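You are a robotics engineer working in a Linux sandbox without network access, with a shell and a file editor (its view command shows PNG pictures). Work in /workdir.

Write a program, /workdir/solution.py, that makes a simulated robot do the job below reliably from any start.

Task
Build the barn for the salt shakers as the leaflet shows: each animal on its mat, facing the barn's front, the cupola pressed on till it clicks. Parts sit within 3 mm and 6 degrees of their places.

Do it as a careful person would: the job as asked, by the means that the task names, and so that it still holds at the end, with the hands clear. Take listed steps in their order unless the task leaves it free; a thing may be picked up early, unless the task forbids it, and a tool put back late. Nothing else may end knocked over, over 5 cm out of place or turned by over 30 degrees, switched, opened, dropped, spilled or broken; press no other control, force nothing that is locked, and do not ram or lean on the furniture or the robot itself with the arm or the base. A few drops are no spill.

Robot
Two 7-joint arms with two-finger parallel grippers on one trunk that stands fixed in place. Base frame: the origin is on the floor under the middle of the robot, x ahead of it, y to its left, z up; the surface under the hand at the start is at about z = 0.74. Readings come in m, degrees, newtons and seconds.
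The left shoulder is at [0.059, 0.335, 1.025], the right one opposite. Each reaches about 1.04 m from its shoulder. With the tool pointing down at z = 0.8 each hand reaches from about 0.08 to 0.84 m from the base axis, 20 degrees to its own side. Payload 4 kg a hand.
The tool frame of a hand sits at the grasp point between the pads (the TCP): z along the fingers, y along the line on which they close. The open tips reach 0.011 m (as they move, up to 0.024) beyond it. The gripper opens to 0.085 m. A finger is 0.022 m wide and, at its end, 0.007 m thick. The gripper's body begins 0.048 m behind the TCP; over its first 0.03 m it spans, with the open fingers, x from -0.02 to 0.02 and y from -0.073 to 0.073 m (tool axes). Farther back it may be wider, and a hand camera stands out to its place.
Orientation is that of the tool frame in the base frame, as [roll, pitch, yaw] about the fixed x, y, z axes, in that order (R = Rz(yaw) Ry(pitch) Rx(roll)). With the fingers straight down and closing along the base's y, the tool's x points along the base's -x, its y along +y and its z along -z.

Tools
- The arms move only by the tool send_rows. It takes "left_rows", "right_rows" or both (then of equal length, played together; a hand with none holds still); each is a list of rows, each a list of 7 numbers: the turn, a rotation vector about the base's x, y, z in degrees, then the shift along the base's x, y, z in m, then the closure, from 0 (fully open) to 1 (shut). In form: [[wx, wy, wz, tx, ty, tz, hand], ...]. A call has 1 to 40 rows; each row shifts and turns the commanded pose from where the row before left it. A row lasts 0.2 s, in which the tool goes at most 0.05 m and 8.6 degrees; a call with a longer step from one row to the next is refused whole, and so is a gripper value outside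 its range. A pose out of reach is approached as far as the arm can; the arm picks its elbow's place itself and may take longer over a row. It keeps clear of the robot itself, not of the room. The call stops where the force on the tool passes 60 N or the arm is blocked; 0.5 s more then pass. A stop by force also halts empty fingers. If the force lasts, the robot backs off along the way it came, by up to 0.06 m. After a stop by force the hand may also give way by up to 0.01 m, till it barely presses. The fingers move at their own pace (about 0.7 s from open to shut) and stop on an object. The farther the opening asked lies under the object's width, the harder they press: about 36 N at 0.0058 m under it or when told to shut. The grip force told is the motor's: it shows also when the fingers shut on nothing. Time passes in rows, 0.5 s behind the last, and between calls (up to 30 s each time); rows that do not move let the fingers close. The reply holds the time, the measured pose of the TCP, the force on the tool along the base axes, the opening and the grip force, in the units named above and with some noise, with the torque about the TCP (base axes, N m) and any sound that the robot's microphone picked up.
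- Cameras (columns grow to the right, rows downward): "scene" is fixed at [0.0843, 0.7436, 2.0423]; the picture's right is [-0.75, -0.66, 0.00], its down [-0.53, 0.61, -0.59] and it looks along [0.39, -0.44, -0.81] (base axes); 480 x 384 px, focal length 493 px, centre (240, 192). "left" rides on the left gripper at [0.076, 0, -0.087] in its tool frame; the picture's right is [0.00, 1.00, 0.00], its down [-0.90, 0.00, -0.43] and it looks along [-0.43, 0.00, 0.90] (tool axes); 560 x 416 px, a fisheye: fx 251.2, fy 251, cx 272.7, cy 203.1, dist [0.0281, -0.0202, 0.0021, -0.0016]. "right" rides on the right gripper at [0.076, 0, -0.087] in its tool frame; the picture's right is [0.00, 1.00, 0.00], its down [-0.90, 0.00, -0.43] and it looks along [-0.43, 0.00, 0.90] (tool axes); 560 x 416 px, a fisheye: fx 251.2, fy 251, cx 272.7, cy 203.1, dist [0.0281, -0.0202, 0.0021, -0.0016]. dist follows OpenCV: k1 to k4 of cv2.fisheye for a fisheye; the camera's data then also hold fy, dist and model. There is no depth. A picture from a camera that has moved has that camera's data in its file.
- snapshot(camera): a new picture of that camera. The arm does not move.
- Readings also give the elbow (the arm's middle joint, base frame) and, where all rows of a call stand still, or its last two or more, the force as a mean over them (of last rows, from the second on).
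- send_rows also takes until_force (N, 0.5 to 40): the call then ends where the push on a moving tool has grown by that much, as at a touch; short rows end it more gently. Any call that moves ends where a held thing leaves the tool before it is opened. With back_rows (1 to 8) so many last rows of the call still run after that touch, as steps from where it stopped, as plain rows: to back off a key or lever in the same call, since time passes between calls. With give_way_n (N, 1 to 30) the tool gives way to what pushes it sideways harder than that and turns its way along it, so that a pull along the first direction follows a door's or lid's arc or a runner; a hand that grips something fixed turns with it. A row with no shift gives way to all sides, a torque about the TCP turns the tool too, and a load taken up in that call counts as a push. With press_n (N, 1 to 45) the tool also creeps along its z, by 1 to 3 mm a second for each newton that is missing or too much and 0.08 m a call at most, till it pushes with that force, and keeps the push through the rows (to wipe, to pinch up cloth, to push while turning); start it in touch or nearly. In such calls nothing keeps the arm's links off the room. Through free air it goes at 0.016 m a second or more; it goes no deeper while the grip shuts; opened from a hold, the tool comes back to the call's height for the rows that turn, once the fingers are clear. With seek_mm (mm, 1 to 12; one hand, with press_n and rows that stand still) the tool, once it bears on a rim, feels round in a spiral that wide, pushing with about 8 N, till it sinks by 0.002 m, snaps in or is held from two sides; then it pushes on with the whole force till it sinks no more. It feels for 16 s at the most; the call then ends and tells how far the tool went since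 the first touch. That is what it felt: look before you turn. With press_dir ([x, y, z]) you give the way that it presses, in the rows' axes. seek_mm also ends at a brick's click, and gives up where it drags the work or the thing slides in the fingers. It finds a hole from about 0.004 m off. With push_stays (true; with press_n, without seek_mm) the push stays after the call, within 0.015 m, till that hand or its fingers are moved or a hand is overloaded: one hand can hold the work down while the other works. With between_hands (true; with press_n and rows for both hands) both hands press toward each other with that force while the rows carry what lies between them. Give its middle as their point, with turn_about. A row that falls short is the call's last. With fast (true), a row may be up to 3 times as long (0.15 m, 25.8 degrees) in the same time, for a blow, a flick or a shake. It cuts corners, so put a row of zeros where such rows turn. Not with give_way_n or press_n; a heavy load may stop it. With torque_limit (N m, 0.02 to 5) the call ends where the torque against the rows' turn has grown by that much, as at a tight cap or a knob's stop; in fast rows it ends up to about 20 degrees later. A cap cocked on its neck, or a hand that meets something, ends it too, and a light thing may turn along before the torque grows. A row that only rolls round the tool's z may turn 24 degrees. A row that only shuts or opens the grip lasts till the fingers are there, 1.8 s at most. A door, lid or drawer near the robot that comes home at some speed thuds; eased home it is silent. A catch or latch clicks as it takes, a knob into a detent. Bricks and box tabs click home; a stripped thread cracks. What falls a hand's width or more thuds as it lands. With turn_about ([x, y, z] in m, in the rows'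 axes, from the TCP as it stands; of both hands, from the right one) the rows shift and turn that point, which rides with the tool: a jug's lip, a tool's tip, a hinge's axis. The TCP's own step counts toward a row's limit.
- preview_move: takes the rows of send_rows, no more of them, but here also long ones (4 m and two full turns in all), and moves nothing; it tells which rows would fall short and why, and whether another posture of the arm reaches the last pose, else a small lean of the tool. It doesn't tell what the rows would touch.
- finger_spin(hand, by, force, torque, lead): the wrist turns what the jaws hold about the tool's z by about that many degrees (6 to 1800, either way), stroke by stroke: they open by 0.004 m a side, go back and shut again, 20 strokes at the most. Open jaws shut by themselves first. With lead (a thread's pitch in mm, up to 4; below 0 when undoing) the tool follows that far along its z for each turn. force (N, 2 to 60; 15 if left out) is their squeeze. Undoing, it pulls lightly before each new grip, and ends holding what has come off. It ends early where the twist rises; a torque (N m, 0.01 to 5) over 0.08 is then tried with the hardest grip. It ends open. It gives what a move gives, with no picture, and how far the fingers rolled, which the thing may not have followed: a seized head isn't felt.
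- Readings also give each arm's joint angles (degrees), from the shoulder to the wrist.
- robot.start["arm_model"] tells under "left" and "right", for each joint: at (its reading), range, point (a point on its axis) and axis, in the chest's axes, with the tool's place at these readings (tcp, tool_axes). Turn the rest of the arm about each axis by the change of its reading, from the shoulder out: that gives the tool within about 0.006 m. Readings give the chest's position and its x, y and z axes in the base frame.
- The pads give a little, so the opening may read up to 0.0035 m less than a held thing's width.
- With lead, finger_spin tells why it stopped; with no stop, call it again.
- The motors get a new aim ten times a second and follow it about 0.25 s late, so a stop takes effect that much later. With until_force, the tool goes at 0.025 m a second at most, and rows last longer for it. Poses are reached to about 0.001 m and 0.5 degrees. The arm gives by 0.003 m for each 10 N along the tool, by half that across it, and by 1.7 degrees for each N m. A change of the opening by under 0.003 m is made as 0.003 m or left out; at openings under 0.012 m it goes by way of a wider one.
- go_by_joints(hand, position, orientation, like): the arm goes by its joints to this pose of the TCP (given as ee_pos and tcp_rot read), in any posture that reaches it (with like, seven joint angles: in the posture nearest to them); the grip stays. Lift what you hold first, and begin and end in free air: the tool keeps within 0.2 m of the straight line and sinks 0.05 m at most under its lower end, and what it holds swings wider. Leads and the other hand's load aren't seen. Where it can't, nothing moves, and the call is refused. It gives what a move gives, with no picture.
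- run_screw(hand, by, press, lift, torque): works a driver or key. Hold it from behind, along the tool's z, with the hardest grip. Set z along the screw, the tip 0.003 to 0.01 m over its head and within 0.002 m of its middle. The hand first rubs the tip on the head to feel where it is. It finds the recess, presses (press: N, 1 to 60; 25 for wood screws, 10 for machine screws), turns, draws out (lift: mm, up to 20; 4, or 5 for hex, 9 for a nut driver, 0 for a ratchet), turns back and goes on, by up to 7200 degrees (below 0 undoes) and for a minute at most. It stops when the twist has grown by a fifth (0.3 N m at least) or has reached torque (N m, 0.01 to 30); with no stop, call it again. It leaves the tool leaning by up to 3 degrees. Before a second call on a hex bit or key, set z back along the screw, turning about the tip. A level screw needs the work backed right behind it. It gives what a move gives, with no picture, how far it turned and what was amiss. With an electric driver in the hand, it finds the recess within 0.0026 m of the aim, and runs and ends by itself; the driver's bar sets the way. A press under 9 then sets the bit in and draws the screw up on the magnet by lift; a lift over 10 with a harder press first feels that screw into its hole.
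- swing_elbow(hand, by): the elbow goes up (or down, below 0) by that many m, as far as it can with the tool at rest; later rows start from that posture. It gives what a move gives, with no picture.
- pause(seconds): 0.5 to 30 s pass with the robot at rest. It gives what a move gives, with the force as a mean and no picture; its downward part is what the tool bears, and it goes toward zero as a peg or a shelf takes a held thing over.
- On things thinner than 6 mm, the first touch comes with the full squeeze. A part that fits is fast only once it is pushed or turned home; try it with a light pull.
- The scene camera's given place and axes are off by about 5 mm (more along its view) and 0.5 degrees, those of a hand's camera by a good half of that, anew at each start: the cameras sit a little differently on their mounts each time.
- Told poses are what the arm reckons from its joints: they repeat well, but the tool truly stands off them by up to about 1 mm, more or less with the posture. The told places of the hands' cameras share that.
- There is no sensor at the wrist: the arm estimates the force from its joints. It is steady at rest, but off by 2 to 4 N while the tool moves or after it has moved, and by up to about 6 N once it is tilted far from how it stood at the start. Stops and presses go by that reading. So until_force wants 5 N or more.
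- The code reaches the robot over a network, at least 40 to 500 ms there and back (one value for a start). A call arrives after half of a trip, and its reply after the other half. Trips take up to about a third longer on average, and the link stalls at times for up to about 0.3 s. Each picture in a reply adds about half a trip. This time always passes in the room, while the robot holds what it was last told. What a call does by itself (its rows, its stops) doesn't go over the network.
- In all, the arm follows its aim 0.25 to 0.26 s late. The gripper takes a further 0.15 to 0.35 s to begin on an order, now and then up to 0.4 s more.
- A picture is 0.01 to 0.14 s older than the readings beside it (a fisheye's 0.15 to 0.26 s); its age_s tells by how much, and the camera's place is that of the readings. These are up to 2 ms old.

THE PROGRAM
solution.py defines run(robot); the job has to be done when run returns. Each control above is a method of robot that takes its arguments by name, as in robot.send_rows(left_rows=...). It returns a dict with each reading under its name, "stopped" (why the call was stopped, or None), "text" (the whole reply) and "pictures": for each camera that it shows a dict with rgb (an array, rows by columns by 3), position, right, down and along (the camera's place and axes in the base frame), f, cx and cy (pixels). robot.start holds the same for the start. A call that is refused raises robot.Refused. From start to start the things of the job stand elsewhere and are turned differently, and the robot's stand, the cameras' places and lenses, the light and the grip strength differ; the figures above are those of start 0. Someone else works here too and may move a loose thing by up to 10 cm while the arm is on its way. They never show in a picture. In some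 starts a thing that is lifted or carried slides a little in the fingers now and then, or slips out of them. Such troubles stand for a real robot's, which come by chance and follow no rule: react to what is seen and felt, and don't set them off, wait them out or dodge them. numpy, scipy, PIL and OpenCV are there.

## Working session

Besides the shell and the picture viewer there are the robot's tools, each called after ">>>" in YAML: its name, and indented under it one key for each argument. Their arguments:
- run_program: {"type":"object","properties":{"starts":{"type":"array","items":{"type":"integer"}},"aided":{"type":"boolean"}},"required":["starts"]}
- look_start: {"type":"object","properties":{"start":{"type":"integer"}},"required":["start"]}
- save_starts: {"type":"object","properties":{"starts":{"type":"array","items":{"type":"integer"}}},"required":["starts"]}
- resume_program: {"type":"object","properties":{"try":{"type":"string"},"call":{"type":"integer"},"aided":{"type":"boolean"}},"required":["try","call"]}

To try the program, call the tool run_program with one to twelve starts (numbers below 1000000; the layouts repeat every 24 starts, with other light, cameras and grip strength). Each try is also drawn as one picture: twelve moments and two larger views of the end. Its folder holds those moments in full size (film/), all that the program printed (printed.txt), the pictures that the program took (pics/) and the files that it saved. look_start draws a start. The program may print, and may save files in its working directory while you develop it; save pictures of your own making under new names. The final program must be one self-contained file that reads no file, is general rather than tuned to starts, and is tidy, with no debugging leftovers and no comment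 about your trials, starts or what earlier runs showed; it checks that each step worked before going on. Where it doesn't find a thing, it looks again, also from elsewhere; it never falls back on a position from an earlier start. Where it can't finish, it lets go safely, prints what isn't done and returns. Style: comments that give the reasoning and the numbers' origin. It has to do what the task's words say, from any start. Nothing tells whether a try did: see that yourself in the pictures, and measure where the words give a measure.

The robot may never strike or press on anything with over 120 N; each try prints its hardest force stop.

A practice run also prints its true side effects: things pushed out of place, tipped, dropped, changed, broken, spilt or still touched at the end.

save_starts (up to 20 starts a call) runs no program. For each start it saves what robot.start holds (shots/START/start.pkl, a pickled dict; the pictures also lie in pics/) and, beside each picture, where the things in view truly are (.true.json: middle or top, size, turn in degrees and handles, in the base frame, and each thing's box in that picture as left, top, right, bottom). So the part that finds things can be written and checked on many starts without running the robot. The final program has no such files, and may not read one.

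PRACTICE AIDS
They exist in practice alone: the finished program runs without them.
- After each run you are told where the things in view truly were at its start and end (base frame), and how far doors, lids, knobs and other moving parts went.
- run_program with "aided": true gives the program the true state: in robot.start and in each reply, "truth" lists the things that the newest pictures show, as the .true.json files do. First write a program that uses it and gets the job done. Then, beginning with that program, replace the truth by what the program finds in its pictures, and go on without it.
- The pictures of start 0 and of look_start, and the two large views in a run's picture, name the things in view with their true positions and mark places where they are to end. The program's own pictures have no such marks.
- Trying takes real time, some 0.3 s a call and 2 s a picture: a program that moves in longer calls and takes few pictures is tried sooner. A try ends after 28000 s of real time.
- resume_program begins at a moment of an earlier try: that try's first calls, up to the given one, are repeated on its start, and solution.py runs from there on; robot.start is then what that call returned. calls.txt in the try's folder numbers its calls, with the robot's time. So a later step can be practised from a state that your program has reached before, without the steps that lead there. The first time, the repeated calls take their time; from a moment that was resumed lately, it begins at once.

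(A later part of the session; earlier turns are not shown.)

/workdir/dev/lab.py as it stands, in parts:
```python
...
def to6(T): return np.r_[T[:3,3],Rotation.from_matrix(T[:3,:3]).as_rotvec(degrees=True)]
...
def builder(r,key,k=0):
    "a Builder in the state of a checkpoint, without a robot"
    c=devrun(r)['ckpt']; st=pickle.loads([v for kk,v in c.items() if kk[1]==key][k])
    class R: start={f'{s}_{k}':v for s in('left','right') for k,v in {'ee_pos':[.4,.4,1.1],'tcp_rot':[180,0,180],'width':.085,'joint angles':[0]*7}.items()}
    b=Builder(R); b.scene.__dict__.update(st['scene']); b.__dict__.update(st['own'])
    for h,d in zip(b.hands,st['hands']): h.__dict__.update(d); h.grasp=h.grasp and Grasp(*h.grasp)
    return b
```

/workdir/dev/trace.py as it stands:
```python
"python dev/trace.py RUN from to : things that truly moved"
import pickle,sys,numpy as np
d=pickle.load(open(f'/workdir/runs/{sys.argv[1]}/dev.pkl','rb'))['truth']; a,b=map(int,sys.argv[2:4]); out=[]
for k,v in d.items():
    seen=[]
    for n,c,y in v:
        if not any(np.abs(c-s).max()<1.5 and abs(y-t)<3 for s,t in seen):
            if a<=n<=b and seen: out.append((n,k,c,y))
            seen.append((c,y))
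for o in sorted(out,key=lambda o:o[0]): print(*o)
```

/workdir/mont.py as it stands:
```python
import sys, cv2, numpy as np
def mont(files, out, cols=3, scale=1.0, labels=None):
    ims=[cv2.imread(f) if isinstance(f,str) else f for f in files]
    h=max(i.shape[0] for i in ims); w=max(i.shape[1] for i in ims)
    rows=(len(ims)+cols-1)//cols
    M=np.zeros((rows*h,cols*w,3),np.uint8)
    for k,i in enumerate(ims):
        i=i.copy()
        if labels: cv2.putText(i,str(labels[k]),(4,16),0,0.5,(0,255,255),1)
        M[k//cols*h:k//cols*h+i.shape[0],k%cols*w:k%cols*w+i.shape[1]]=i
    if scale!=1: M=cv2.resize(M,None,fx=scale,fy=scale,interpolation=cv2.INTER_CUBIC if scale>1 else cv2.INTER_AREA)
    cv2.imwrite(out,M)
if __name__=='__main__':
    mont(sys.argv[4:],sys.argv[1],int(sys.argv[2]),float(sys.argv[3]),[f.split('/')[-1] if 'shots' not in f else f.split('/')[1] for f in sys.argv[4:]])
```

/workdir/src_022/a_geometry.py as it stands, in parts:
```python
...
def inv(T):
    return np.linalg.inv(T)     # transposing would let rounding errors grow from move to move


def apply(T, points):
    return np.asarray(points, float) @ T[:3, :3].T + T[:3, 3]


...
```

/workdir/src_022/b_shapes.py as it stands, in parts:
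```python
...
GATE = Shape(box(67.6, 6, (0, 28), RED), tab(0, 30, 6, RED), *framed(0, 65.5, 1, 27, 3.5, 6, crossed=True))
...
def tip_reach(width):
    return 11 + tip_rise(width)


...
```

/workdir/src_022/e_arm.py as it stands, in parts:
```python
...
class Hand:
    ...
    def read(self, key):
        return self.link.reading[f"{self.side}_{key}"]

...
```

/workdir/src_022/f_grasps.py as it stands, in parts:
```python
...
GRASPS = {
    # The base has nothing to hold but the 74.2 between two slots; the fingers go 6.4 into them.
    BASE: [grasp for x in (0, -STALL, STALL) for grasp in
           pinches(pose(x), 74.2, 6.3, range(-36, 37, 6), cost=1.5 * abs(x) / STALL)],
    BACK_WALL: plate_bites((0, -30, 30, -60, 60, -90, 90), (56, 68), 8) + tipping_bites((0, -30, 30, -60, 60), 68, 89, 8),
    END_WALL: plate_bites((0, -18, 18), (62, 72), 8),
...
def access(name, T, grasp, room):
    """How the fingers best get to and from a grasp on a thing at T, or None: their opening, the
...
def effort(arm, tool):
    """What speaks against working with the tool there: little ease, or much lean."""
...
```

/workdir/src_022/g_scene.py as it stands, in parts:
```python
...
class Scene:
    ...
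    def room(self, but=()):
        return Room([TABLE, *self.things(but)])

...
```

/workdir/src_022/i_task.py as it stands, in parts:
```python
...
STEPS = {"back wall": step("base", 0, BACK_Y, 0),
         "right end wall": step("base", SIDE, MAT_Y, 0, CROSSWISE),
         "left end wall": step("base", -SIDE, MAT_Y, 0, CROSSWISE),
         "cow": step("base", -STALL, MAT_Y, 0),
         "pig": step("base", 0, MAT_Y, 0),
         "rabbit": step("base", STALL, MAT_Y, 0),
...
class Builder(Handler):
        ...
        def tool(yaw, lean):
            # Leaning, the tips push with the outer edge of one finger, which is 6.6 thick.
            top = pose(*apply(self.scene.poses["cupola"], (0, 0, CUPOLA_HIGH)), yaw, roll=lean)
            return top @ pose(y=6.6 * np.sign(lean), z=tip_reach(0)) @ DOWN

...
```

```bash
cd /workdir && awk '/===== hen/{f=1} f' runs/022_start49/log.txt | cut -c1-230 | grep -v "shows" | head -120
```

```text
 416 1129.4 ===== hen
 416 1129.4 plan hen ('0.2', 'right', None) cpu 0
 417 1135.9    . l 21  [ 368.9  489.  1109.7] F [-0.7 -1.3 -2.3] w84.8 q [15  5 48 91 -4 86 63] 
 418 1139.2    . r 13  [ 537.9 -266.3  874.3] F [ 0.3 -0.7  0.3] w35.5 q [13 33  9 94 -6 52 61] 
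 419 1139.2 refit hen True p0.82 moved [-0.4  0.1  0.   0.2] at [ 542.5 -255.1  740.   -27.1]
 419 1139.2 GRIP hen right tip [ -0.  -12.8  39.6] w 15.8 lean 0 open 36 margin 8.0
 420 1141.0    . r 4  [ 537.9 -266.3  874.3] F [-0.3 -1.  -0.5] w35.5 q [13 33  9 94 -6 52 61] 
 421 1144.6    . r 15 {'until_force': 7} [ 536.9 -266.6  803.8] F [-1.  -0.5 -0.1] w35.5 q [12 40  7 98 -7 42 62] 
 422 1146.1    . r 1  [ 537.1 -266.6  804.1] F [-0.8 -0.7  0.2] w16.1 q [12 40  7 98 -7 42 62] 
 423 1147.8    . r 5 {'until_force': 20} [ 537.3 -266.1  820.5] F [-0.9 -1.4 -2. ] w16.1 q [12 38  7 98 -7 44 62] 
 424 1155.3    . r 34  [ 582.6   29.1 1070.5] F [-1.3 -1.5 -1.1] w16.1 q [ 38  53  24  18 -20 110 -60] 
 425 1161.0    . r 25 {'until_force': 7} [583.3  29.2 952.4] F [ 0.3 -0.9 -0.6] w16.1 q [ 44  51  26  47 -20  86 -54] 
 426 1165.2    . l 15  [534.2 183.4 927.2] F [-0.4 -0.5 -2.3] w84.8 q [ 17  28  33 121 -85  58  67] 
 428 1165.2 refit base True p0.83 moved [ 0.6  0.1  0.  -0.1] at [ 569.5  -10.6  760.  -120.2]
 428 1165.2 measure hen views [428, 427] p0.59 shift [ 0.3 -0.7 -0.5 -0.3  0.4 -0.5] rel [-1.5 -0.3 26.  -0.1  0.3  0.1]
 429 1170.2    . r 5  [583.7  28.7 952.4] F [-0.3  0.1 -0.9] w16.1 q [ 44  51  27  47 -20  86 -55] 
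 430 1173.3    . r 12 {'until_force': 8} [583.7  28.2 926.3] F [-0.7 -0.6 -0.5] w16.1 q [ 44  52  26  50 -20  82 -54] 
 430 1173.3 lower True above -0.2
 431 1173.3 refit base True p0.84 moved [ 0.1  0.1  0.  -0.1] at [ 569.5  -10.8  760.  -120.3]
 432 1175.1    . r 1  [583.8  28.3 926.8] F [-0.8 -0.5  0.1] w36.0 q [ 44  52  26  50 -20  82 -54] 
 433 1178.2    . r 12  [583.4  29.3 996. ] F [-0.9  0.3  0.4] w36.0 q [ 43  50  26  39 -19  93 -56] 
 435 1178.2 refit base True p0.83 moved [-0.4 -0.2  0.   0.1] at [ 569.6  -10.4  760.  -120.2]
 435 1178.2 measure hen views [435, 434] p0.66 shift [-0.2 -0.4  0.2  0.3 -0.1  0. ] rel [-0.5  0.5  0.1  0.6 -0.1  0. ]
 435 1178.2 ===== owl
 435 1178.2 plan owl ('0.8', 'right', None) cpu 0
 436 1183.8    . l 15  [ 369.2  489.1 1110.5] F [ 0.7 -0.2 -1.3] w84.8 q [15  5 48 91 -4 86 63] 
 437 1191.7    . r 36  [ 591.  -487.9  880.5] F [ 0.5 -0.5 -0.4] w54.8 q [  7  47  45  78 -34  68 -78] 
 438 1193.1    . r 4  [ 590.7 -489.5  880.7] F [ 0.6 -0.1 -0.6] w54.8 q [  7  47  45  78 -34  68 -78] 
 439 1193.1 refit owl True p0.79 moved [ 0.2  0.   0.  -0.4] at [ 590.2 -489.4  740.   -30.2]
 439 1193.1 refit cupola True p0.91 moved [ 1.4 -0.8  0.   0.5] at [ 500.5 -514.   740.   -72. ]
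 439 1193.1 GRIP owl right tip [ 0.  0. 47.] w 34.7 lean 0 open 55 margin 8.0
 440 1194.9    . r 4  [ 590.2 -489.7  880.5] F [-0.3 -0.2 -0.2] w54.8 q [  7  47  45  79 -34  68 -79] 
 441 1198.6    . r 15 {'until_force': 7} [ 590.  -489.9  810.3] F [-0.2 -1.1  0.1] w54.8 q [  6  52  43  83 -38  60 -75] 
 442 1200.6    . r 1  [ 590.1 -489.9  810.6] F [-0.3 -1.   0. ] w34.3 q [  6  52  43  83 -38  60 -75] 
 443 1202.3    . r 5 {'until_force': 20} [ 590.5 -490.1  826.5] F [ 0.4 -0.6 -0.6] w34.3 q [  6  51  44  82 -37  62 -76] 
 444 1211.0    . r 40  [ 567.3 -216.6 1076.1] F [-1.   0.3 -0.6] w34.3 q [19 29 13 62 -6 89 38] 
 445 1214.8    . r 16  [ 553.   -47.3 1076. ] F [-0.2 -0.5  0.2] w34.3 q [ 25  38 -12  48   8  95 116] 
 446 1220.5    . r 25 {'until_force': 7} [552.8 -47.5 958.3] F [-0.5 -0.3 -0.3] w34.3 q [ 24  40 -11  66   7  75 115] 
 447 1225.2    . l 17  [492.5 114.8 931.6] F [ 0.9 -0.3 -2.4] w84.8 q [ 21  22  22 128 -93  45  67] 
 448 1226.7    . l 4  [493.3 115.8 933. ] F [ 0.2 -0.9 -2.6] w84.8 q [ 21  22  22 128 -93  45  67] 
 450 1226.7 refit base True p0.80 moved [-0.2 -0.1  0.   0.1] at [ 569.5  -10.2  760.  -120.1]
 450 1226.7 measure owl views [450, 449] p0.71 shift [-0.2 -0.1 -0.3 -0.1  0.3  0.6] rel [ 0.3  0.4 25.8 -0.   0.2  0.1]
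 451 1232.1    . r 5  [553.1 -47.2 959.2] F [-0.4 -0.7 -1.5] w34.3 q [ 24  40 -11  66   7  75 114] 
 452 1235.2    . r 12 {'until_force': 8} [553.5 -47.4 932.6] F [0.2 0.1 0.4] w34.3 q [ 24  41 -11  69   8  71 114] 
 452 1235.2 lower True above -0.3
 453 1235.2 refit base True p0.84 moved [-0.3 -0.   0.  -0. ] at [ 569.7  -10.   760.  -120.1]
 454 1237.0    . r 1  [553.5 -47.4 932.7] F [0.1 0.2 0.6] w55.2 q [ 24  41 -11  69   8  71 114] 
 455 1239.9    . r 11  [ 552.7  -46.1 1002.4] F [ 0.8 -0.1 -1.1] w55.2 q [ 24  38 -12  60   7  82 114] 
 457 1239.9 refit base True p0.82 moved [ 0.4 -0.   0.   0. ] at [ 569.5  -10.3  760.  -120.1]
 457 1239.9 measure owl views [457, 456] p0.72 shift [ 0.2 -0.3 -0.2 -0.2  0.1 -0.2] rel [-0.   0.6 -0.5 -0.2  0.3 -0.6]
 457 1239.9 ===== rail
 457 1239.9 plan rail ('1.2', 'left', None) cpu 1
 458 1246.8    . r 19  [ 369.3 -490.2 1110.7] F [ 0.1 -0.5 -0.4] w85.2 q [-8  4 22 90 -2 86 60] 
 459 1251.7    . l 21  [510.6 323.1 859.9] F [-0.1 -2.8 -1.1] w26.0 q [ 36  41  56 103 -40  58 -60] 
 460 1251.7 refit rack True p0.90 moved [ 0.1 -0.2  0.  -0.2] at [636.2 321.9 756.  -83.8]
 460 1251.7 GRIP rail left tip [-16.   0.   9.] w 6.0 lean 0 open 26 margin 8.0
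 461 1253.6    . l 4  [510.2 324.1 858.9] F [ 0.4 -2.9 -1.4] w26.0 q [ 36  41  56 103 -40  58 -60] 
 462 1257.3    . l 15 {'until_force': 7} [510.2 323.4 789.4] F [-0.2  0.   0.2] w26.0 q [ 32  47  50 106 -47  49 -55] 
 463 1257.3 refit rack True p0.89 moved [ 0.4  0.1  0.  -0.1] at [636.4 321.5 756.  -83.9]
 464 1259.0    . l 1  [510.3 323.3 789.6] F [-0.4  0.1  0.2] w6.0 q [ 32  47  50 106 -47  49 -55] 
 465 1260.7    . l 5 {'until_force': 20} [510.5 324.  805.3] F [ 0.2 -0.3 -2. ] w6.0 q [ 33  46  52 106 -46  52 -56] 
 466 1267.0    . l 28  [ 548.    18.6 1005.2] F [-0.1 -0.6 -2.2] w6.0 q [ 54  44  50  58 -32  89 -73] 
 467 1271.5    . l 18 {'until_force': 7} [548.5  19.  927.3] F [-1.5 -0.7 -2. ] w6.0 q [ 55  48  48  68 -35  78 -69] stopped in row 18 (left hand): the force on the tool changed by as much as was asked; the commanded pose now lies
 468 1273.2    . l 5  [548.5  18.5 937.6] F [-1.4 -1.7 -2.2] w6.0 q [ 55  47  49  67 -34  80 -70] 
 469 1277.5    . r 16  [ 599.6 -161.2 1019.4] F [-0.1 -0.3  0. ] w85.2 q [ 12  42   9  52 -23  94  14] 
 471 1277.5 refit base True p0.80 moved [ 0.3 -0.   0.   0. ] at [ 569.3  -10.6  760.  -120.1]
 471 1277.5 measure rail views [471, 470] p0.83 shift [ -3.5  -0.  -10.8   0.   13.7  -0. ] rel [-3.1  1.  31.3  0.1 13.5 -0.2]
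 472 1287.4    . l 26  [550.6  23.1 929. ] F [-0.1 -1.7 -1.7] w6.0 q [ 45  47  42  68 -43  82 -62] 
 473 1288.9    . l 4  [551.2  24.9 927.9] F [ 0.2 -0.7 -2.6] w6.0 q [ 44  47  42  68 -42  82 -62] 
 474 1293.1    . r 16  [396.6  -8.9 934.3] F [-0.7 -0.9  1.5] w85.2 q [ 64  15  16 122  23  18   8] 
 475 1294.6    . r 4  [396.   -8.5 932.1] F [-0.9 -0.8  1.5] w85.2 q [ 64  15  16 123  23  16   8] 
 477 1294.6 refit base True p0.77 moved [-0.1  0.1  0.   0.1] at [ 569.4  -10.6  760.  -120. ]
 477 1294.6 measure rail views [477, 476] p0.78 shift [-0.4 -0.2 -0.4 -0.  -0.5  0. ] rel [-0.5 -0.3 25.1 -0.3 -0.3  0.1]
 478 1300.5    . l 4  [551.5  24.1 928.1] F [ 0.7 -1.  -1.8] w6.0 q [ 45  47  42  68 -42  82 -63] 
 479 1303.5    . l 12 {'until_force': 8} [551.5  24.7 907.4] F [-0.6 -0.2  0. ] w6.0 q [ 45  48  41  71 -43  78 -61] stopped in row 12 (left hand): the force on the tool changed by as much as was asked; the commanded pose now lies
 480 1321.0    . l 15 {'press_n': 12, 'seek_mm': 3} [549.2  26.1 906.3] F [ 3.7 -2.2  6.2] w6.0 q [ 45  46  40  73 -42  75 -62] the left tool went since the first touch: [-0.0024, 0.0014, -0.0004]
 480 1321.0 lower False above 3.3
 481 1323.5    . l 9  [548.4  25.1 923.6] F [ 0.8  0.  -1.3] w6.0 q [ 44  47  39  68 -40  81 -64] 
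 482 1325.0    . l 4  [550.7  24.5 929.2] F [ 0.2 -1.  -1.9] w6.0 q [ 44  46  39  68 -40  81 -64] 
 483 1328.3    . l 13  [ 551.    24.  1029.3] F [ 1.5 -0.8 -1.5] w6.0 q [ 41  42  39  55 -38  95 -71] 
 484 1333.1    . l 21 {'until_force': 7} [551.   24.2 929.3] F [ 0.1  1.1 -1.1] w6.0 q [ 43  46  39  67 -40  81 -64] 
 486 1333.1 refit base True p0.77 moved [ 0.3 -0.4  0.   0.1] at [ 569.   -10.7  760.  -119.9]
 486 1333.1 measure rail views [486, 485] p0.78 shift [ 1.3  0.3 -0.4  0.   0.3 -0. ] rel [ 0.9  0.3 26.  -0.4  0.3 -0.3]
 487 1339.3    . l 4  [551.4  25.4 929.6] F [-0.3  0.8 -1.1] w6.0 q [ 43  46  38  68 -40  81 -64] 
 488 1342.5    . l 12 {'until_force': 8} [550.9  25.7 907.3] F [-1.2 -0.1 -0.7] w6.0 q [ 44  47  39  71 -42  78 -62] stopped in row 12 (left hand): the force on the tool changed by as much as was asked; the commanded pose now lies
 489 1359.8    . l 15 {'press_n': 12, 'seek_mm': 3} [551.1  28.7 907. ] F [-0.3 -1.6  6. ] w6.0 q [ 43  46  37  72 -40  76 -62] the left tool went since the first touch: [-0.0001, 0.0029, -0.0002]
 489 1359.8 lower False above 3.8
 490 1362.3    . l 9  [549.1  27.3 922.8] F [-1.1 -1.  -2.5] w6.0 q [ 42  46  37  68 -39  80 -63] 
 491 1363.8    . l 4  [551.5  25.6 928.8] F [-0.2 -1.1 -2.3] w6.0 q [ 43  46  37  68 -39  81 -64] 
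 492 1367.1    . l 13  [ 551.4   25.7 1029. ] F [ 1.4  0.4 -2. ] w6.0 q [ 40  42  38  55 -36  94 -71] 
 493 1372.1    . l 22 {'until_force': 7} [551.1  25.3 928. ] F [-0.3  0.  -1.5] w6.0 q [ 42  46  37  68 -39  80 -65] 
 495 1372.1 refit base True p0.76 moved [-0.6  0.   0.   0. ] at [ 569.3  -10.2  760.  -119.9]
 495 1372.1 measure rail views [495, 494] p0.79 shift [-2.   0.3 -3.4  0.   3.7 -0. ] rel [-1.4  0.2 21.3 -0.4  3.8 -0.1]
 496 1379.2    . l 10  [551.8  27.2 930. ] F [-0.5 -2.1 -1.4] w6.0 q [ 40  46  35  68 -41  81 -62] 
 497 1382.4    . l 12 {'until_force': 8} [551.8  26.6 908.5] F [-1.5 -0.7 -0.6] w6.0 q [ 40  46  35  70 -41  78 -61] stopped in row 12 (left hand): the force on the tool changed by as much as was asked; the commanded pose now lies
 498 1399.8    . l 15 {'press_n': 12, 'seek_mm': 3} [550.9  28.9 907.7] F [ 1.7 -0.6  6.6] w6.0 q [ 39  45  33  72 -40  75 -61] the left tool went since the first touch: [-0.0009, 0.0021, -0.0004]
 498 1399.8 lower True above 2.5
 499 1399.8 refit base True p0.70 moved [-1.8  0.4  0.  -0.2] at [ 570.5   -8.8  760.  -120.1]
 500 1402.1    . l 1  [550.9  29.  908.1] F [ 1.2  0.4 -2. ] w12.7 q [ 40  45  33  73 -40  75 -61] 
 501 1405.2    . l 12  [557.7  47.8 968.9] F [-0.6 -1.  -3.1] w12.7 q [ 37  43  33  65 -38  85 -64] 
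 502 1406.6    . l 4  [559.3  46.7 975.1] F [ 1.  -0.4 -2.2] w12.7 q [ 37  42  34  65 -38  85 -64] 
 504 1406.6 refit base True p0.76 moved [1.4 0.1 0.  0. ] at [ 570.   -10.1  760.  -120. ]
 504 1406.6 measure rail views [504, 503] p0.85 shift [ 1.3  0.8 -2.5 -0.7 -0.8 -0.4] rel [-0.4  0.1 -0.3  0.8  0.1  0.1]
 504 1406.6 ===== roof
 505 1412.7    . l 18  [ 369.6  490.4 1111.6] F [ 1.  -0.9 -2. ] w85.2 q [ 5  5 36 90 -3 86 61] 
 506 1414.2    . l 4  [ 370.6  490.8 1109.5] F [ 0.3 -0.9 -1.7] w85.2 q [ 5  5 36 90 -3 86 61] 
 508 1422.9    . r 34  [465.3 -27.  980.4] F [-1.1 -0.5  1.4] w85.2 q [-37  46 -78 124 -86  -6 -48] 
 509 1422.9 refit base True p0.78 moved [-0.5 -0.1  0.  -0.1] at [ 570.2   -9.6  760.  -120.1]
 509 1422.9 measure hen views [507, 509] p0.76 shift [ -1.8   0.1  -0.8  -0.5  -1.1 -11.1] rel [ -1.8   0.6  -0.8   0.1  -1.1 -11. ]
 510 1431.0    . r 30  [ 368.1 -489.4 1110.2] F [-0.2 -0.4 -0.9] w85.2 q [ -72   55 -124   89 -129 -117  172] 
 511 1432.5    . r 4  [ 370.5 -490.  1110.3] F [-0.2 -0.2 -0.9] w85.2 q [ -72   55 -123   88 -129 -118  173] 
 512 1436.9    . l 17  [568.1 128.4 901.4] F [-0.6  1.4 -3.2] w85.2 q [ 14  45  24  82 -55  78  21] 
 514 1443.3    . l 26  [491.6  62.3 899.4] F [-0.3 -0.8 -0.5] w85.2 q [ 88  36  55 118  -1  13  56] 
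 515 1443.3 refit base True p0.78 moved [ 0.4 -0.4  0.  -0. ] at [ 569.6   -9.7  760.  -120.2]
 515 1443.3 measure hen views [513, 515] p0.68 shift [ 0.2 -0.7  0.6  0.1  1.  -0.4] rel [ -2.1   0.3  -0.2   0.4  -0.2 -11.4]
 515 1443.3 !! fit_in the hen has been pushed out of its place
 515 1443.3 !!!!! RECOVER roof the hen has been pushed out of its place
 516 1446.5    . r pause  [ 370.5 -490.  1110.2] F [ 0.2 -1.6 -0.2] w85.2 q [ -72   55 -123   88 -129 -118  173] 
 517 1450.8    . l 18  [ 368.7  491.4 1108.7] F [ 0.  -1.8 -1.6] w85.2 q [ 83 -20  88  92  21  89  35] 
 518 1452.3    . l 4  [ 371.   489.6 1110.1] F [-0.5 -0.6 -1. ] w85.2 q [ 84 -20  89  91  21  89  34] 
```

```bash
cd /workdir && awk '$1>=518 && $1<=556' runs/022_start49/log.txt | cut -c1-200 | grep -v "shows"; python dev/trace.py 022_start49 456 560 2>&1 | tail -20
```

```text
 518 1452.3    . l 4  [ 371.   489.6 1110.1] F [-0.5 -0.6 -1. ] w85.2 q [ 84 -20  89  91  21  89  34] 
 519 1458.0    . l go_by_joints  [ 369.7  489.6 1109.7] F [ 1.2 -0.5 -2.2] w85.2 q [-20   4   8  90  -1  85  59] 
 519 1458.0 ===== hen
 519 1458.0 plan hen ('0.0', 'left', None) cpu 0
 520 1462.6    . l 19  [584.3  34.  996. ] F [ 1.7 -0.1 -2.6] w36.0 q [26 44 -9 52  6 85  9] 
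 521 1462.6 refit base True p0.79 moved [-0.6  0.1  0.  -0. ] at [ 570.1   -9.3  760.  -120.2]
 521 1462.6 GRIP hen left tip [ -0.  -12.8  39.6] w 15.8 lean 0 open 36 margin 8.0
 522 1464.7    . l 4  [585.2  34.4 995.9] F [ 1.4 -0.6 -2.9] w36.0 q [26 44 -9 51  6 85  9] 
 523 1468.3    . l 15 {'until_force': 7} [584.4  34.5 925.8] F [ 0.4 -0.5 -2. ] w36.0 q [25 46 -9 60  6 74  8] 
 524 1468.3 refit base True p0.79 moved [ 0.5  0.1  0.  -0.1] at [ 569.9   -9.8  760.  -120.3]
 525 1470.2    . l 1  [584.5  34.5 926.3] F [ 0.4 -0.5 -1.9] w16.1 q [25 46 -9 60  6 74  8] 
 526 1471.8    . l 5 {'until_force': 20} [584.5  34.6 942.7] F [ 1.1  0.5 -1.7] w14.9 q [25 45 -9 59  6 76  8] 
 527 1473.0    . l 16  [584.8  34.5 977.4] F [ 1.1 -0.8 -3. ] w0.0 q [25 44 -9 54  6 82  9] stopped in row 3 (left hand): the held thing left the tool; the commanded pose is now the measured one
 528 1474.7    . r pause  [ 370.5 -490.1 1110.2] F [ 0.1 -0.4  0.3] w85.2 q [ -72   55 -123   88 -129 -118  173] 
 528 1474.7 !! fit_in the hen has slipped out of the fingers
 528 1474.7 !!!!! RECOVER hen the hen has slipped out of the fingers
 529 1476.4    . r pause  [ 370.5 -490.1 1110.2] F [ 0.1 -0.3  0.2] w85.2 q [ -72   55 -123   88 -129 -118  173] 
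 530 1480.8    . l 19  [ 370.2  490.2 1109. ] F [ 0.3 -1.  -2.3] w84.8 q [-21   5   7  90   0  86  58] 
 531 1486.5    . l 22  [476.3 118.2 891.4] F [ 1.6 -1.6 -1. ] w84.8 q [ 26  27 -19 111  46  42  71] 
 533 1492.6    . l 23  [525.7 186.2 851.7] F [-0.7 -1.  -2.7] w84.8 q [-36  78 -49  73 -14  77 100] 
 535 1497.7    . l 21  [ 371.2  488.9 1108.2] F [-1.  -0.7 -3.1] w84.8 q [-52   6 -28  89   3  85  54] 
 536 1499.2    . l 4  [ 369.8  489.5 1110.4] F [-0.1 -0.8 -2.6] w84.8 q [-52   6 -28  89   3  86  54] 
 537 1505.1    . r 23  [710.2 -64.4 890. ] F [-1.1 -0.2 -0.4] w85.2 q [ -17   95  -96   39 -151  -77  119] 
 538 1505.1 search hen ([],) p0.05 (array([648.5, -95.1, 740. ,  68.3]), array([0., 0., 1.])) cpu 1
 538 1505.1 search hen ((), []) p0.09 (array([ 604.1,   25.5,  884.2, -132.7]), array([ 0.2, -0.1,  1. ])) cpu 0
 538 1505.1 search hen ((1,), []) p0.41 (array([579.9,  34.1, 749.4, -28.5]), array([0. , 0.1, 1. ])) cpu 6
 538 1505.1 search hen ((2, 3), []) p0.38 (array([ 531.9,  -18.5,  800.4, -135. ]), array([ 0.5, -0.5, -0.7])) cpu 14
 539 1534.1    . r 23  [ 368.5 -490.  1110.1] F [-0.7  0.3 -0.7] w85.2 q [ -72   55 -123   89 -129 -118  172] 
 540 1539.1    . l 19  [ 575.2   30.8 1024.6] F [-1.9 -1.9 -2.2] w84.8 q [ 13  35 -34  68  24  70 -22] 
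 542 1542.6    . l 12  [ 438.8 -164.1  898.2] F [-0.2 -1.1 -1.2] w84.8 q [ 57  50 -19  68  47  72 -59] 
 543 1542.6 search hen ([],) p0.25 (array([387.9, -58.9, 740. , 134.7]), array([0., 0., 1.])) cpu 2
 543 1542.6 search hen ((), []) p0.30 (array([ 577.7,   42.9,  883.4, -134. ]), array([ 0. , -0.2,  1. ])) cpu 1
 543 1542.6 search hen ((1,), []) p0.31 (array([383.5, -61. , 745.5, 128. ]), array([0.1, 0.1, 1. ])) cpu 13
 543 1542.6 search hen ((2, 3), []) p0.15 (array([ 537.6,   67.1,  807.5, -109.3]), array([ 0.2, -0.6, -0.8])) cpu 31
 544 1578.6    . l 25  [ 499.2  358.6 1039.4] F [ 0.  -0.6 -3.4] w84.8 q [-45  35 -72  83  33  85 138] 
 545 1580.0    . l 4  [ 500.5  359.6 1039.4] F [-0.1 -0.7 -2.3] w84.8 q [-45  36 -72  83  34  86 138] 
 547 1583.8    . l 14  [ 660.2  329.9 1119.4] F [ 0.3 -1.  -2.4] w84.8 q [ -6  50 -42  19  35 114  82] 
 549 1587.9    . l 16  [ 519.7  120.  1039.5] F [ 1.3  0.1 -3.5] w84.8 q [ -8  42 -67  70  38  90 127] 
 551 1593.5    . l 23  [ 369.7  490.  1109.6] F [ 0.6 -1.4 -1.4] w84.8 q [-61   7 -38  89   5  85  53] 
 552 1594.4    . r 21  [ 372.3 -485.7 1107.3] F [ 0.6 -0.9  0. ] w85.2 q [ -71   56 -124   89 -129 -118  175] right hand out of reach, approached as far as the arm can: row 1 (row 1: joint 6, 7 at its
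 552 1594.4 !! recover the right hand stays 191 mm and 131 degrees off its aim
 552 1594.4 !!!!! RECOVER hen the right hand stays 191 mm and 131 degrees off its aim
 553 1596.1    . r pause  [ 372.3 -485.7 1107.4] F [ 0.7 -1.   0. ] w85.2 q [ -71   56 -124   89 -129 -118  175] 
 554 1597.8    . r 5  [ 369.7 -489.7 1110. ] F [-0.1  0.3 -0.4] w85.2 q [ -72   55 -123   88 -129 -118  173] 
 554 1597.8 ===== hen
 554 1597.8 plan hen ('0.3', 'left', None) cpu 0
 555 1602.4    . l 19  [ 586.    33.2 1032.7] F [ 1.  -0.6 -1.2] w35.5 q [ 16  48 -42  44  30  95  -2] 
 556 1602.4 refit hen True p0.56 moved [-2.7 -5.9  0.   1.5] at [ 593.8   29.6  891.2 -130. ]
 556 1602.4 GRIP hen left tip [ -0.  -12.8  47.6] w 15.8 lean 0 open 36 margin 8.0
465 loft rail [512. 308. 778.] -84.0
466 loft rail [542.  10. 964.] -120.0
467 loft rail [542.   8. 888.] -120.0
468 loft rail [542.   7. 899.] -120.0
472 loft rail [540.   4. 894.] -120.0
473 loft rail [540.   6. 893.] -120.0
479 loft rail [541.   6. 872.] -120.0
481 loft rail [537.   7. 888.] -120.0
483 loft rail [540.   5. 994.] -120.0
489 barn gable [607. -29. 912.] -120.0
489 loft rail [541.  10. 871.] -120.0
489 loft floor [575. -10. 870.] 60.0
492 loft rail [541.   7. 993.] -120.0
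493 loft rail [541.   7. 890.] -120.0
498 loft rail [541.   8. 870.] -120.0
500 loft rail [541.   8. 868.] -120.0
```

```bash
cd /workdir && grep -v "   \. " runs/022_start61/log.txt | cut -c1-170 | awk '/===== rabbit/{f=1} f' | head -50; python dev/trace.py 022_start61 0 460 | tail -30
```

```text
 197  570.2 ===== rabbit
 197  570.2 plan rabbit ('0.4', 'right', None) cpu 0
 200  583.0 refit rabbit True p0.75 moved [-0.2  0.9  0.   0.3] at [ 399.4 -321.4  740.   119.5]
 200  583.0 refit cupola True p0.91 moved [-0.1 -0.4  0.  -0.1] at [ 406.2 -410.2  740.   -91.2]
 200  583.0 GRIP rabbit right tip [ 0.  -5.7 59. ] w 19.6 lean 0 open 40 margin 8.0
 209  611.7 refit base True p0.86 moved [-0.3 -0.5  0.   0.1] at [ 569.     3.   760.  -100.1]
 209  611.7 measure rabbit views [209, 208] p0.66 shift [ 0.2 -1.1 -0.5 -0.3  0.3  0.3] rel [-0.4  0.1 25.3 -0.1  0.1 -0.2]
 211  620.9 lower True above -0.5
 212  620.9 refit base True p0.89 moved [ 0.1  0.3  0.  -0.2] at [ 569.3    2.8  760.  -100.3]
 216  626.5 refit base True p0.86 moved [ 0.1 -0.3  0.   0.1] at [ 569.     2.8  760.  -100.1]
 216  626.5 measure rabbit views [216, 215] p0.66 shift [-0.3  0.1 -0.3 -0.2 -0.2  0.2] rel [-1.2  0.3 -0.8 -0.3 -0.1  0. ]
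 216  626.5 ===== right divider
 216  626.5 plan right divider ('0.6', 'left', None) cpu 0
 220  641.1 refit rack True p0.85 moved [-0.7 -0.2  0.   0.2] at [535.  433.9 756.  -90.7]
 220  641.1 shows right divider True p0.88
 220  641.1 GRIP right divider left tip [-14.   0.  35.] w 8.0 lean 0 open 28 margin 8.0
 223  647.6 refit rack True p0.83 moved [0.1 0.4 0.  0. ] at [535.4 433.8 756.  -90.7]
 230  669.0 refit base True p0.80 moved [-0.6  1.   0.   0. ] at [ 570.     3.2  760.  -100.1]
 230  669.0 measure right divider views [230, 229] p0.75 shift [ 0.4  0.4  0.6 -0.   0.1 -0. ] rel [ -7.4  -0.3  27.6  -0.7   0.2 179.9]
 232  678.3 lower True above 0.5
 233  678.3 refit base True p0.72 moved [-0.4 -0.1  0.   0.1] at [ 570.     3.6  760.  -100. ]
 237  684.4 refit base True p0.83 moved [ 0.5 -0.1  0.  -0.1] at [ 569.8    3.1  760.  -100.1]
 237  684.4 measure right divider views [237, 236] p0.83 shift [ 0.6 -0.1 -0.2 -0.6 -0.4  0.5] rel [   0.1    0.7    0.2    0.     0.7 -179.7]
 237  684.4 ===== left divider
 237  684.4 plan left divider ('0.3', 'left', None) cpu 0
 241  699.3 refit rack True p0.76 moved [ 0.2 -0.7  0.  -0.1] at [534.8 433.5 756.  -90.8]
 241  699.3 shows left divider True p0.87
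 241  699.3 GRIP left divider left tip [ 0.  0. 35.] w 8.0 lean 0 open 28 margin 8.0
 244  705.9 refit rack True p0.73 moved [ 0.3  0.6  0.  -0.1] at [535.4 433.3 756.  -90.9]
 251  728.3 refit base True p0.81 moved [ 0.3 -0.2  0.  -0.2] at [ 569.5    2.9  760.  -100.3]
 251  728.3 measure left divider views [251, 250] p0.78 shift [ 0.7  0.7 -0.3 -0.   0.1  0. ] rel [  -7.1   -0.1   24.4    0.2   -0.2 -179.4]
 254  739.8 lower True above -0.3
 255  739.8 refit base True p0.80 moved [-0.1  0.6  0.   0. ] at [ 570.1    2.8  760.  -100.3]
 259  745.6 refit base True p0.84 moved [ 0.1 -0.8  0.   0.1] at [ 569.3    2.8  760.  -100.2]
 259  745.6 measure left divider views [259, 258] p0.85 shift [ 0.7  0.3 -0.2  0.4  0.3 -0.1] rel [  0.   -0.3  -0.4  -0.5   0.5 179.9]
 259  745.6 ===== right gate
 259  745.6 plan right gate None cpu 1
 259  745.6 !! fit_in the right gate has no grasp that takes it to its place
 259  745.6 !!!!! RECOVER right gate the right gate has no grasp that takes it to its place
 272  789.1 shows gable True p0.93
 272  789.1 shows middle gate True p0.82
 272  789.1 shows rail True p0.83
 272  789.1 search right gate ((), []) p0.84 (array([459.4, 335.7, 755.7, -90.6]), array([0., 0., 1.])) cpu 2
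 272  789.1 shows gable True p0.93
 272  789.1 shows middle gate True p0.84
 272  789.1 shows rail True p0.83
 272  789.1 ===== right gate
 272  789.1 plan right gate None cpu 1
 272  789.1 !! fit_in the right gate has no grasp that takes it to its place
 272  789.1 !!!!! RECOVER right gate the right gate has no grasp that takes it to its place
117 end wall [545. -16. 941.] 38.0
118 end wall [ 543. -118.  942.] -11.0
120 end wall [ 544. -119.  830.] -10.0
124 end wall [ 552. -120.  830.] -10.0
125 end wall [ 553. -121.  804.] -10.0
139 end wall [561. 488. 816.] -91.0
140 end wall [588. 126. 935.] 170.0
141 end wall [589. 126. 824.] 170.0
145 end wall [597. 125. 831.] 170.0
149 end wall [597. 125. 805.] 170.0
162 farm cow shaker [422.  43. 786.] -88.0
163 farm cow shaker [583.  85. 936.] -99.0
164 farm cow shaker [583.  85. 815.] -97.0
168 farm cow shaker [585.  85. 816.] -99.0
171 farm cow shaker [584.  85. 816.] -102.0
172 farm cow shaker [584.  85. 790.] -102.0
184 farm pig shaker [419. 198. 775.] -10.0
185 farm pig shaker [570.   2. 901.] -100.0
186 farm pig shaker [571.   2. 805.] -100.0
192 farm pig shaker [572.   2. 780.] -97.0
225 stall divider [510. 379. 792.] -91.0
226 stall divider [559. -38. 917.] 170.0
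227 stall divider [560. -38. 807.] 170.0
231 stall divider [568. -39. 806.] 170.0
232 stall divider [568. -39. 780.] 170.0
246 stall divider [512. 490. 792.] -91.0
247 stall divider [575.  43. 917.] 170.0
248 stall divider [576.  44. 805.] 170.0
252 stall divider [583.  43. 805.] 170.0
254 stall divider [583.  43. 780.] 170.0
```

```bash
cd /workdir && cat > t.py <<'E'
exec(open('dev/lab.py').read())
b=builder('022_start61','right gate'); sc=b.scene; name='right gate'
goal=sc.poses['base']@STEPS[name].places[0]; room=sc.room([name])
for n in ('rabbit','pig','cow'): print(n,to6(inv(sc.poses['base']@STEPS[n].places[0])@sc.poses[n]))
for g in GRASPS[GATE]:
    e=[(effort(h.arm,sc.poses[name]@g.tool),effort(h.arm,goal@g.tool)) for h in b.hands]
    a=access(name,sc.poses[name],g,room); c=access(name,goal,g,room)
    if min(e[0][1],e[1][1])<9 and (c or g.tool[2,2]<-.99): print(apply(g.tool,(0,0,tip_reach(g.width))),g.tool[:3,2],g.tool[:3,0],'w',g.width,np.round(e,1).tolist(),a and '%.1f'%a.margin,c and '%.1f'%c.margin)
E
python t.py; grep "GRIP right gate" runs/02[02]*/log.txt | cut -c1-140
```

```text
rabbit [-1.23  0.34 -0.84 -0.34 -0.15  0.01]
pig [ 0.09  0.67 -0.5  -0.38  0.3   3.2 ]
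cow [ 0.01 -0.93  0.08 -0.61 -0.87 -1.52]
[0. 0. 6.] [ 0.  0. -1.] [-1.  0. -0.] w 6 [[0.0, 0.0], [inf, 0.0]] 6.3 None
[-0.  0.  6.] [-0.  0. -1.] [ 1. -0. -0.] w 6 [[0.0, 0.0], [inf, 0.2]] 6.3 None
[ 0.  0. 17.] [ 0.  0. -1.] [-1.  0. -0.] w 6 [[0.0, 0.0], [inf, 0.0]] 8.0 None
[-0.  0. 17.] [-0.  0. -1.] [ 1. -0. -0.] w 6 [[0.0, 0.0], [inf, 0.2]] 8.0 None
[-19.   0.   6.] [ 0.  0. -1.] [-1.  0. -0.] w 6 [[0.0, 0.0], [inf, 0.0]] 6.3 None
[-19.   0.   6.] [-0.  0. -1.] [ 1. -0. -0.] w 6 [[0.0, 0.0], [inf, 0.3]] 6.3 None
[-19.   0.  17.] [ 0.  0. -1.] [-1.  0. -0.] w 6 [[0.0, 0.0], [inf, 0.0]] 8.0 None
[-19.   0.  17.] [-0.  0. -1.] [ 1. -0. -0.] w 6 [[0.0, 0.0], [inf, 0.3]] 8.0 None
[19.  0.  6.] [ 0.  0. -1.] [-1.  0. -0.] w 6 [[0.0, 0.0], [inf, 0.0]] 6.3 None
[19.  0.  6.] [-0.  0. -1.] [ 1. -0. -0.] w 6 [[0.0, 0.0], [inf, 0.1]] 6.3 None
[19.  0. 17.] [ 0.  0. -1.] [-1.  0. -0.] w 6 [[0.0, 0.0], [inf, 0.0]] 8.0 None
[19.  0. 17.] [-0.  0. -1.] [ 1. -0. -0.] w 6 [[0.0, 0.0], [inf, 0.1]] 8.0 None
[-23.   0.   6.] [ 0.  0. -1.] [-1.  0. -0.] w 6 [[0.0, 0.0], [inf, 0.0]] 6.3 None
[-23.   0.   6.] [-0.  0. -1.] [ 1. -0. -0.] w 6 [[0.0, 0.0], [inf, 0.3]] 6.3 None
[-23.   0.  17.] [ 0.  0. -1.] [-1.  0. -0.] w 6 [[0.0, 0.0], [inf, 0.0]] 8.0 None
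[-23.   0.  17.] [-0.  0. -1.] [ 1. -0. -0.] w 6 [[0.0, 0.0], [inf, 0.3]] 8.0 None
[23.  0.  6.] [ 0.  0. -1.] [-1.  0. -0.] w 6 [[0.0, 0.0], [inf, 0.0]] 6.3 None
[23.  0.  6.] [-0.  0. -1.] [ 1. -0. -0.] w 6 [[0.0, 0.0], [inf, 0.1]] 6.3 None
[23.  0. 17.] [ 0.  0. -1.] [-1.  0. -0.] w 6 [[0.0, 0.0], [inf, 0.0]] 8.0 None
[23.  0. 17.] [-0.  0. -1.] [ 1. -0. -0.] w 6 [[0.0, 0.0], [inf, 0.1]] 8.0 None
[ 0. -4.  6.] [ 0.  0. -1.] [-0. -1. -0.] w 67.6 [[inf, 0.1], [inf, 0.0]] 8.0 None
[-0. -4.  6.] [-0. -0. -1.] [ 0.  1. -0.] w 67.6 [[0.0, 0.0], [inf, 0.0]] 8.0 None
[ 0. -7.  6.] [ 0.  0. -1.] [-0. -1. -0.] w 67.6 [[inf, 0.0], [inf, 0.0]] 8.0 None
[-0. -7.  6.] [-0. -0. -1.] [ 0.  1. -0.] w 67.6 [[0.0, 0.0], [inf, 0.0]] 8.0 None
[ 0.   -4.67  6.31] [ 0.    0.26 -0.97] [-0.   -0.97 -0.26] w 67.6 [[inf, 0.1], [inf, 0.1]] 8.0 4.5
[ 0.   -4.67  6.31] [ 0.    0.26 -0.97] [0.   0.97 0.26] w 67.6 [[inf, 0.1], [inf, 0.1]] 8.0 4.5
[ 0.   -2.5   7.21] [ 0.    0.5  -0.87] [-0.   -0.87 -0.5 ] w 67.6 [[inf, 0.6], [inf, 0.4]] 8.0 5.5
[ 0.   -2.5   7.21] [ 0.    0.5  -0.87] [0.   0.87 0.5 ] w 67.6 [[inf, 0.6], [inf, 0.4]] 8.0 5.5
[ 0.   -0.64  8.64] [ 0.    0.71 -0.71] [-0.   -0.71 -0.71] w 67.6 [[inf, 1.4], [inf, 1.4]] 7.2 7.2
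runs/020_start44/log.txt: 246  596.8 GRIP right gate right tip [ 0.  -4.7  6.3] w 67.6 lean 15 open 85 margin 8.0
runs/020_start45/log.txt: 222  538.8 GRIP right gate right tip [ 0.  -4.7  6.3] w 67.6 lean 15 open 85 margin 8.0
runs/020_start46/log.txt: 192  500.7 GRIP right gate right tip [ 0.  -4.7  6.3] w 67.6 lean 15 open 85 margin 8.0
runs/020_start47/log.txt: 275  710.0 GRIP right gate right tip [ 0.  -4.7  6.3] w 67.6 lean 15 open 85 margin 8.0
runs/020_start48/log.txt: 282  710.2 GRIP right gate left tip [-23.   0.   6.] w 6.0 lean 0 open 26 margin 6.3
runs/020_start50/log.txt: 259  671.5 GRIP right gate right tip [ 0.  -4.7  6.3] w 67.6 lean 15 open 85 margin 8.0
runs/020_start51/log.txt: 257  724.0 GRIP right gate left tip [-23.   0.  17.] w 6.0 lean 0 open 26 margin 8.0
runs/020_start53/log.txt: 311  878.2 GRIP right gate left tip [ 0.  -4.7  6.3] w 67.6 lean 15 open 85 margin 8.0
runs/020_start54/log.txt: 266  649.2 GRIP right gate right tip [ 0.  -4.7  6.3] w 67.6 lean 15 open 85 margin 8.0
runs/020_start58/log.txt: 240  613.5 GRIP right gate left tip [ 0.  -4.7  6.3] w 67.6 lean 15 open 85 margin 8.0
runs/020_start60/log.txt: 254  663.0 GRIP right gate left tip [-23.   0.   6.] w 6.0 lean 0 open 26 margin 6.3
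runs/020_start65/log.txt: 235  618.8 GRIP right gate right tip [ 0.  -4.7  6.3] w 67.6 lean 15 open 85 margin 8.0
runs/022_start44/log.txt: 242  605.9 GRIP right gate right tip [ 0.  -4.7  6.3] w 67.6 lean 15 open 85 margin 8.0
runs/022_start45/log.txt: 253  632.0 GRIP right gate right tip [ 0.  -4.7  6.3] w 67.6 lean 15 open 85 margin 8.0
runs/022_start49/log.txt: 274  746.3 GRIP right gate right tip [ 0.  -4.7  6.3] w 67.6 lean 15 open 85 margin 8.0
runs/022_start50/log.txt: 282  743.2 GRIP right gate right tip [ 0.  -4.7  6.3] w 67.6 lean 15 open 85 margin 8.0
runs/022_start55/log.txt: 258  770.7 GRIP right gate right tip [ 0.  -4.7  6.3] w 67.6 lean 15 open 85 margin 8.0
runs/022_start56/log.txt: 211  575.3 GRIP right gate left tip [-23.   0.   6.] w 6.0 lean 0 open 26 margin 6.3
runs/022_start59/log.txt: 252  645.6 GRIP right gate right tip [ 0.  -4.7  6.3] w 67.6 lean 15 open 85 margin 8.0
runs/022_start62/log.txt: 281  702.3 GRIP right gate right tip [ 0.  -4.7  6.3] w 67.6 lean 15 open 85 margin 8.0
runs/022_start64/log.txt: 232  671.7 GRIP right gate left tip [-23.   0.   6.] w 6.0 lean 0 open 26 margin 6.3
runs/022_start66/log.txt: 247  661.2 GRIP right gate left tip [ 0.  -4.7  6.3] w 67.6 lean 15 open 85 margin 8.0
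runs/022_start67/log.txt: 282  736.0 GRIP right gate left tip [ 0.  -4.7  6.3] w 67.6 lean 15 open 85 margin 8.0
```

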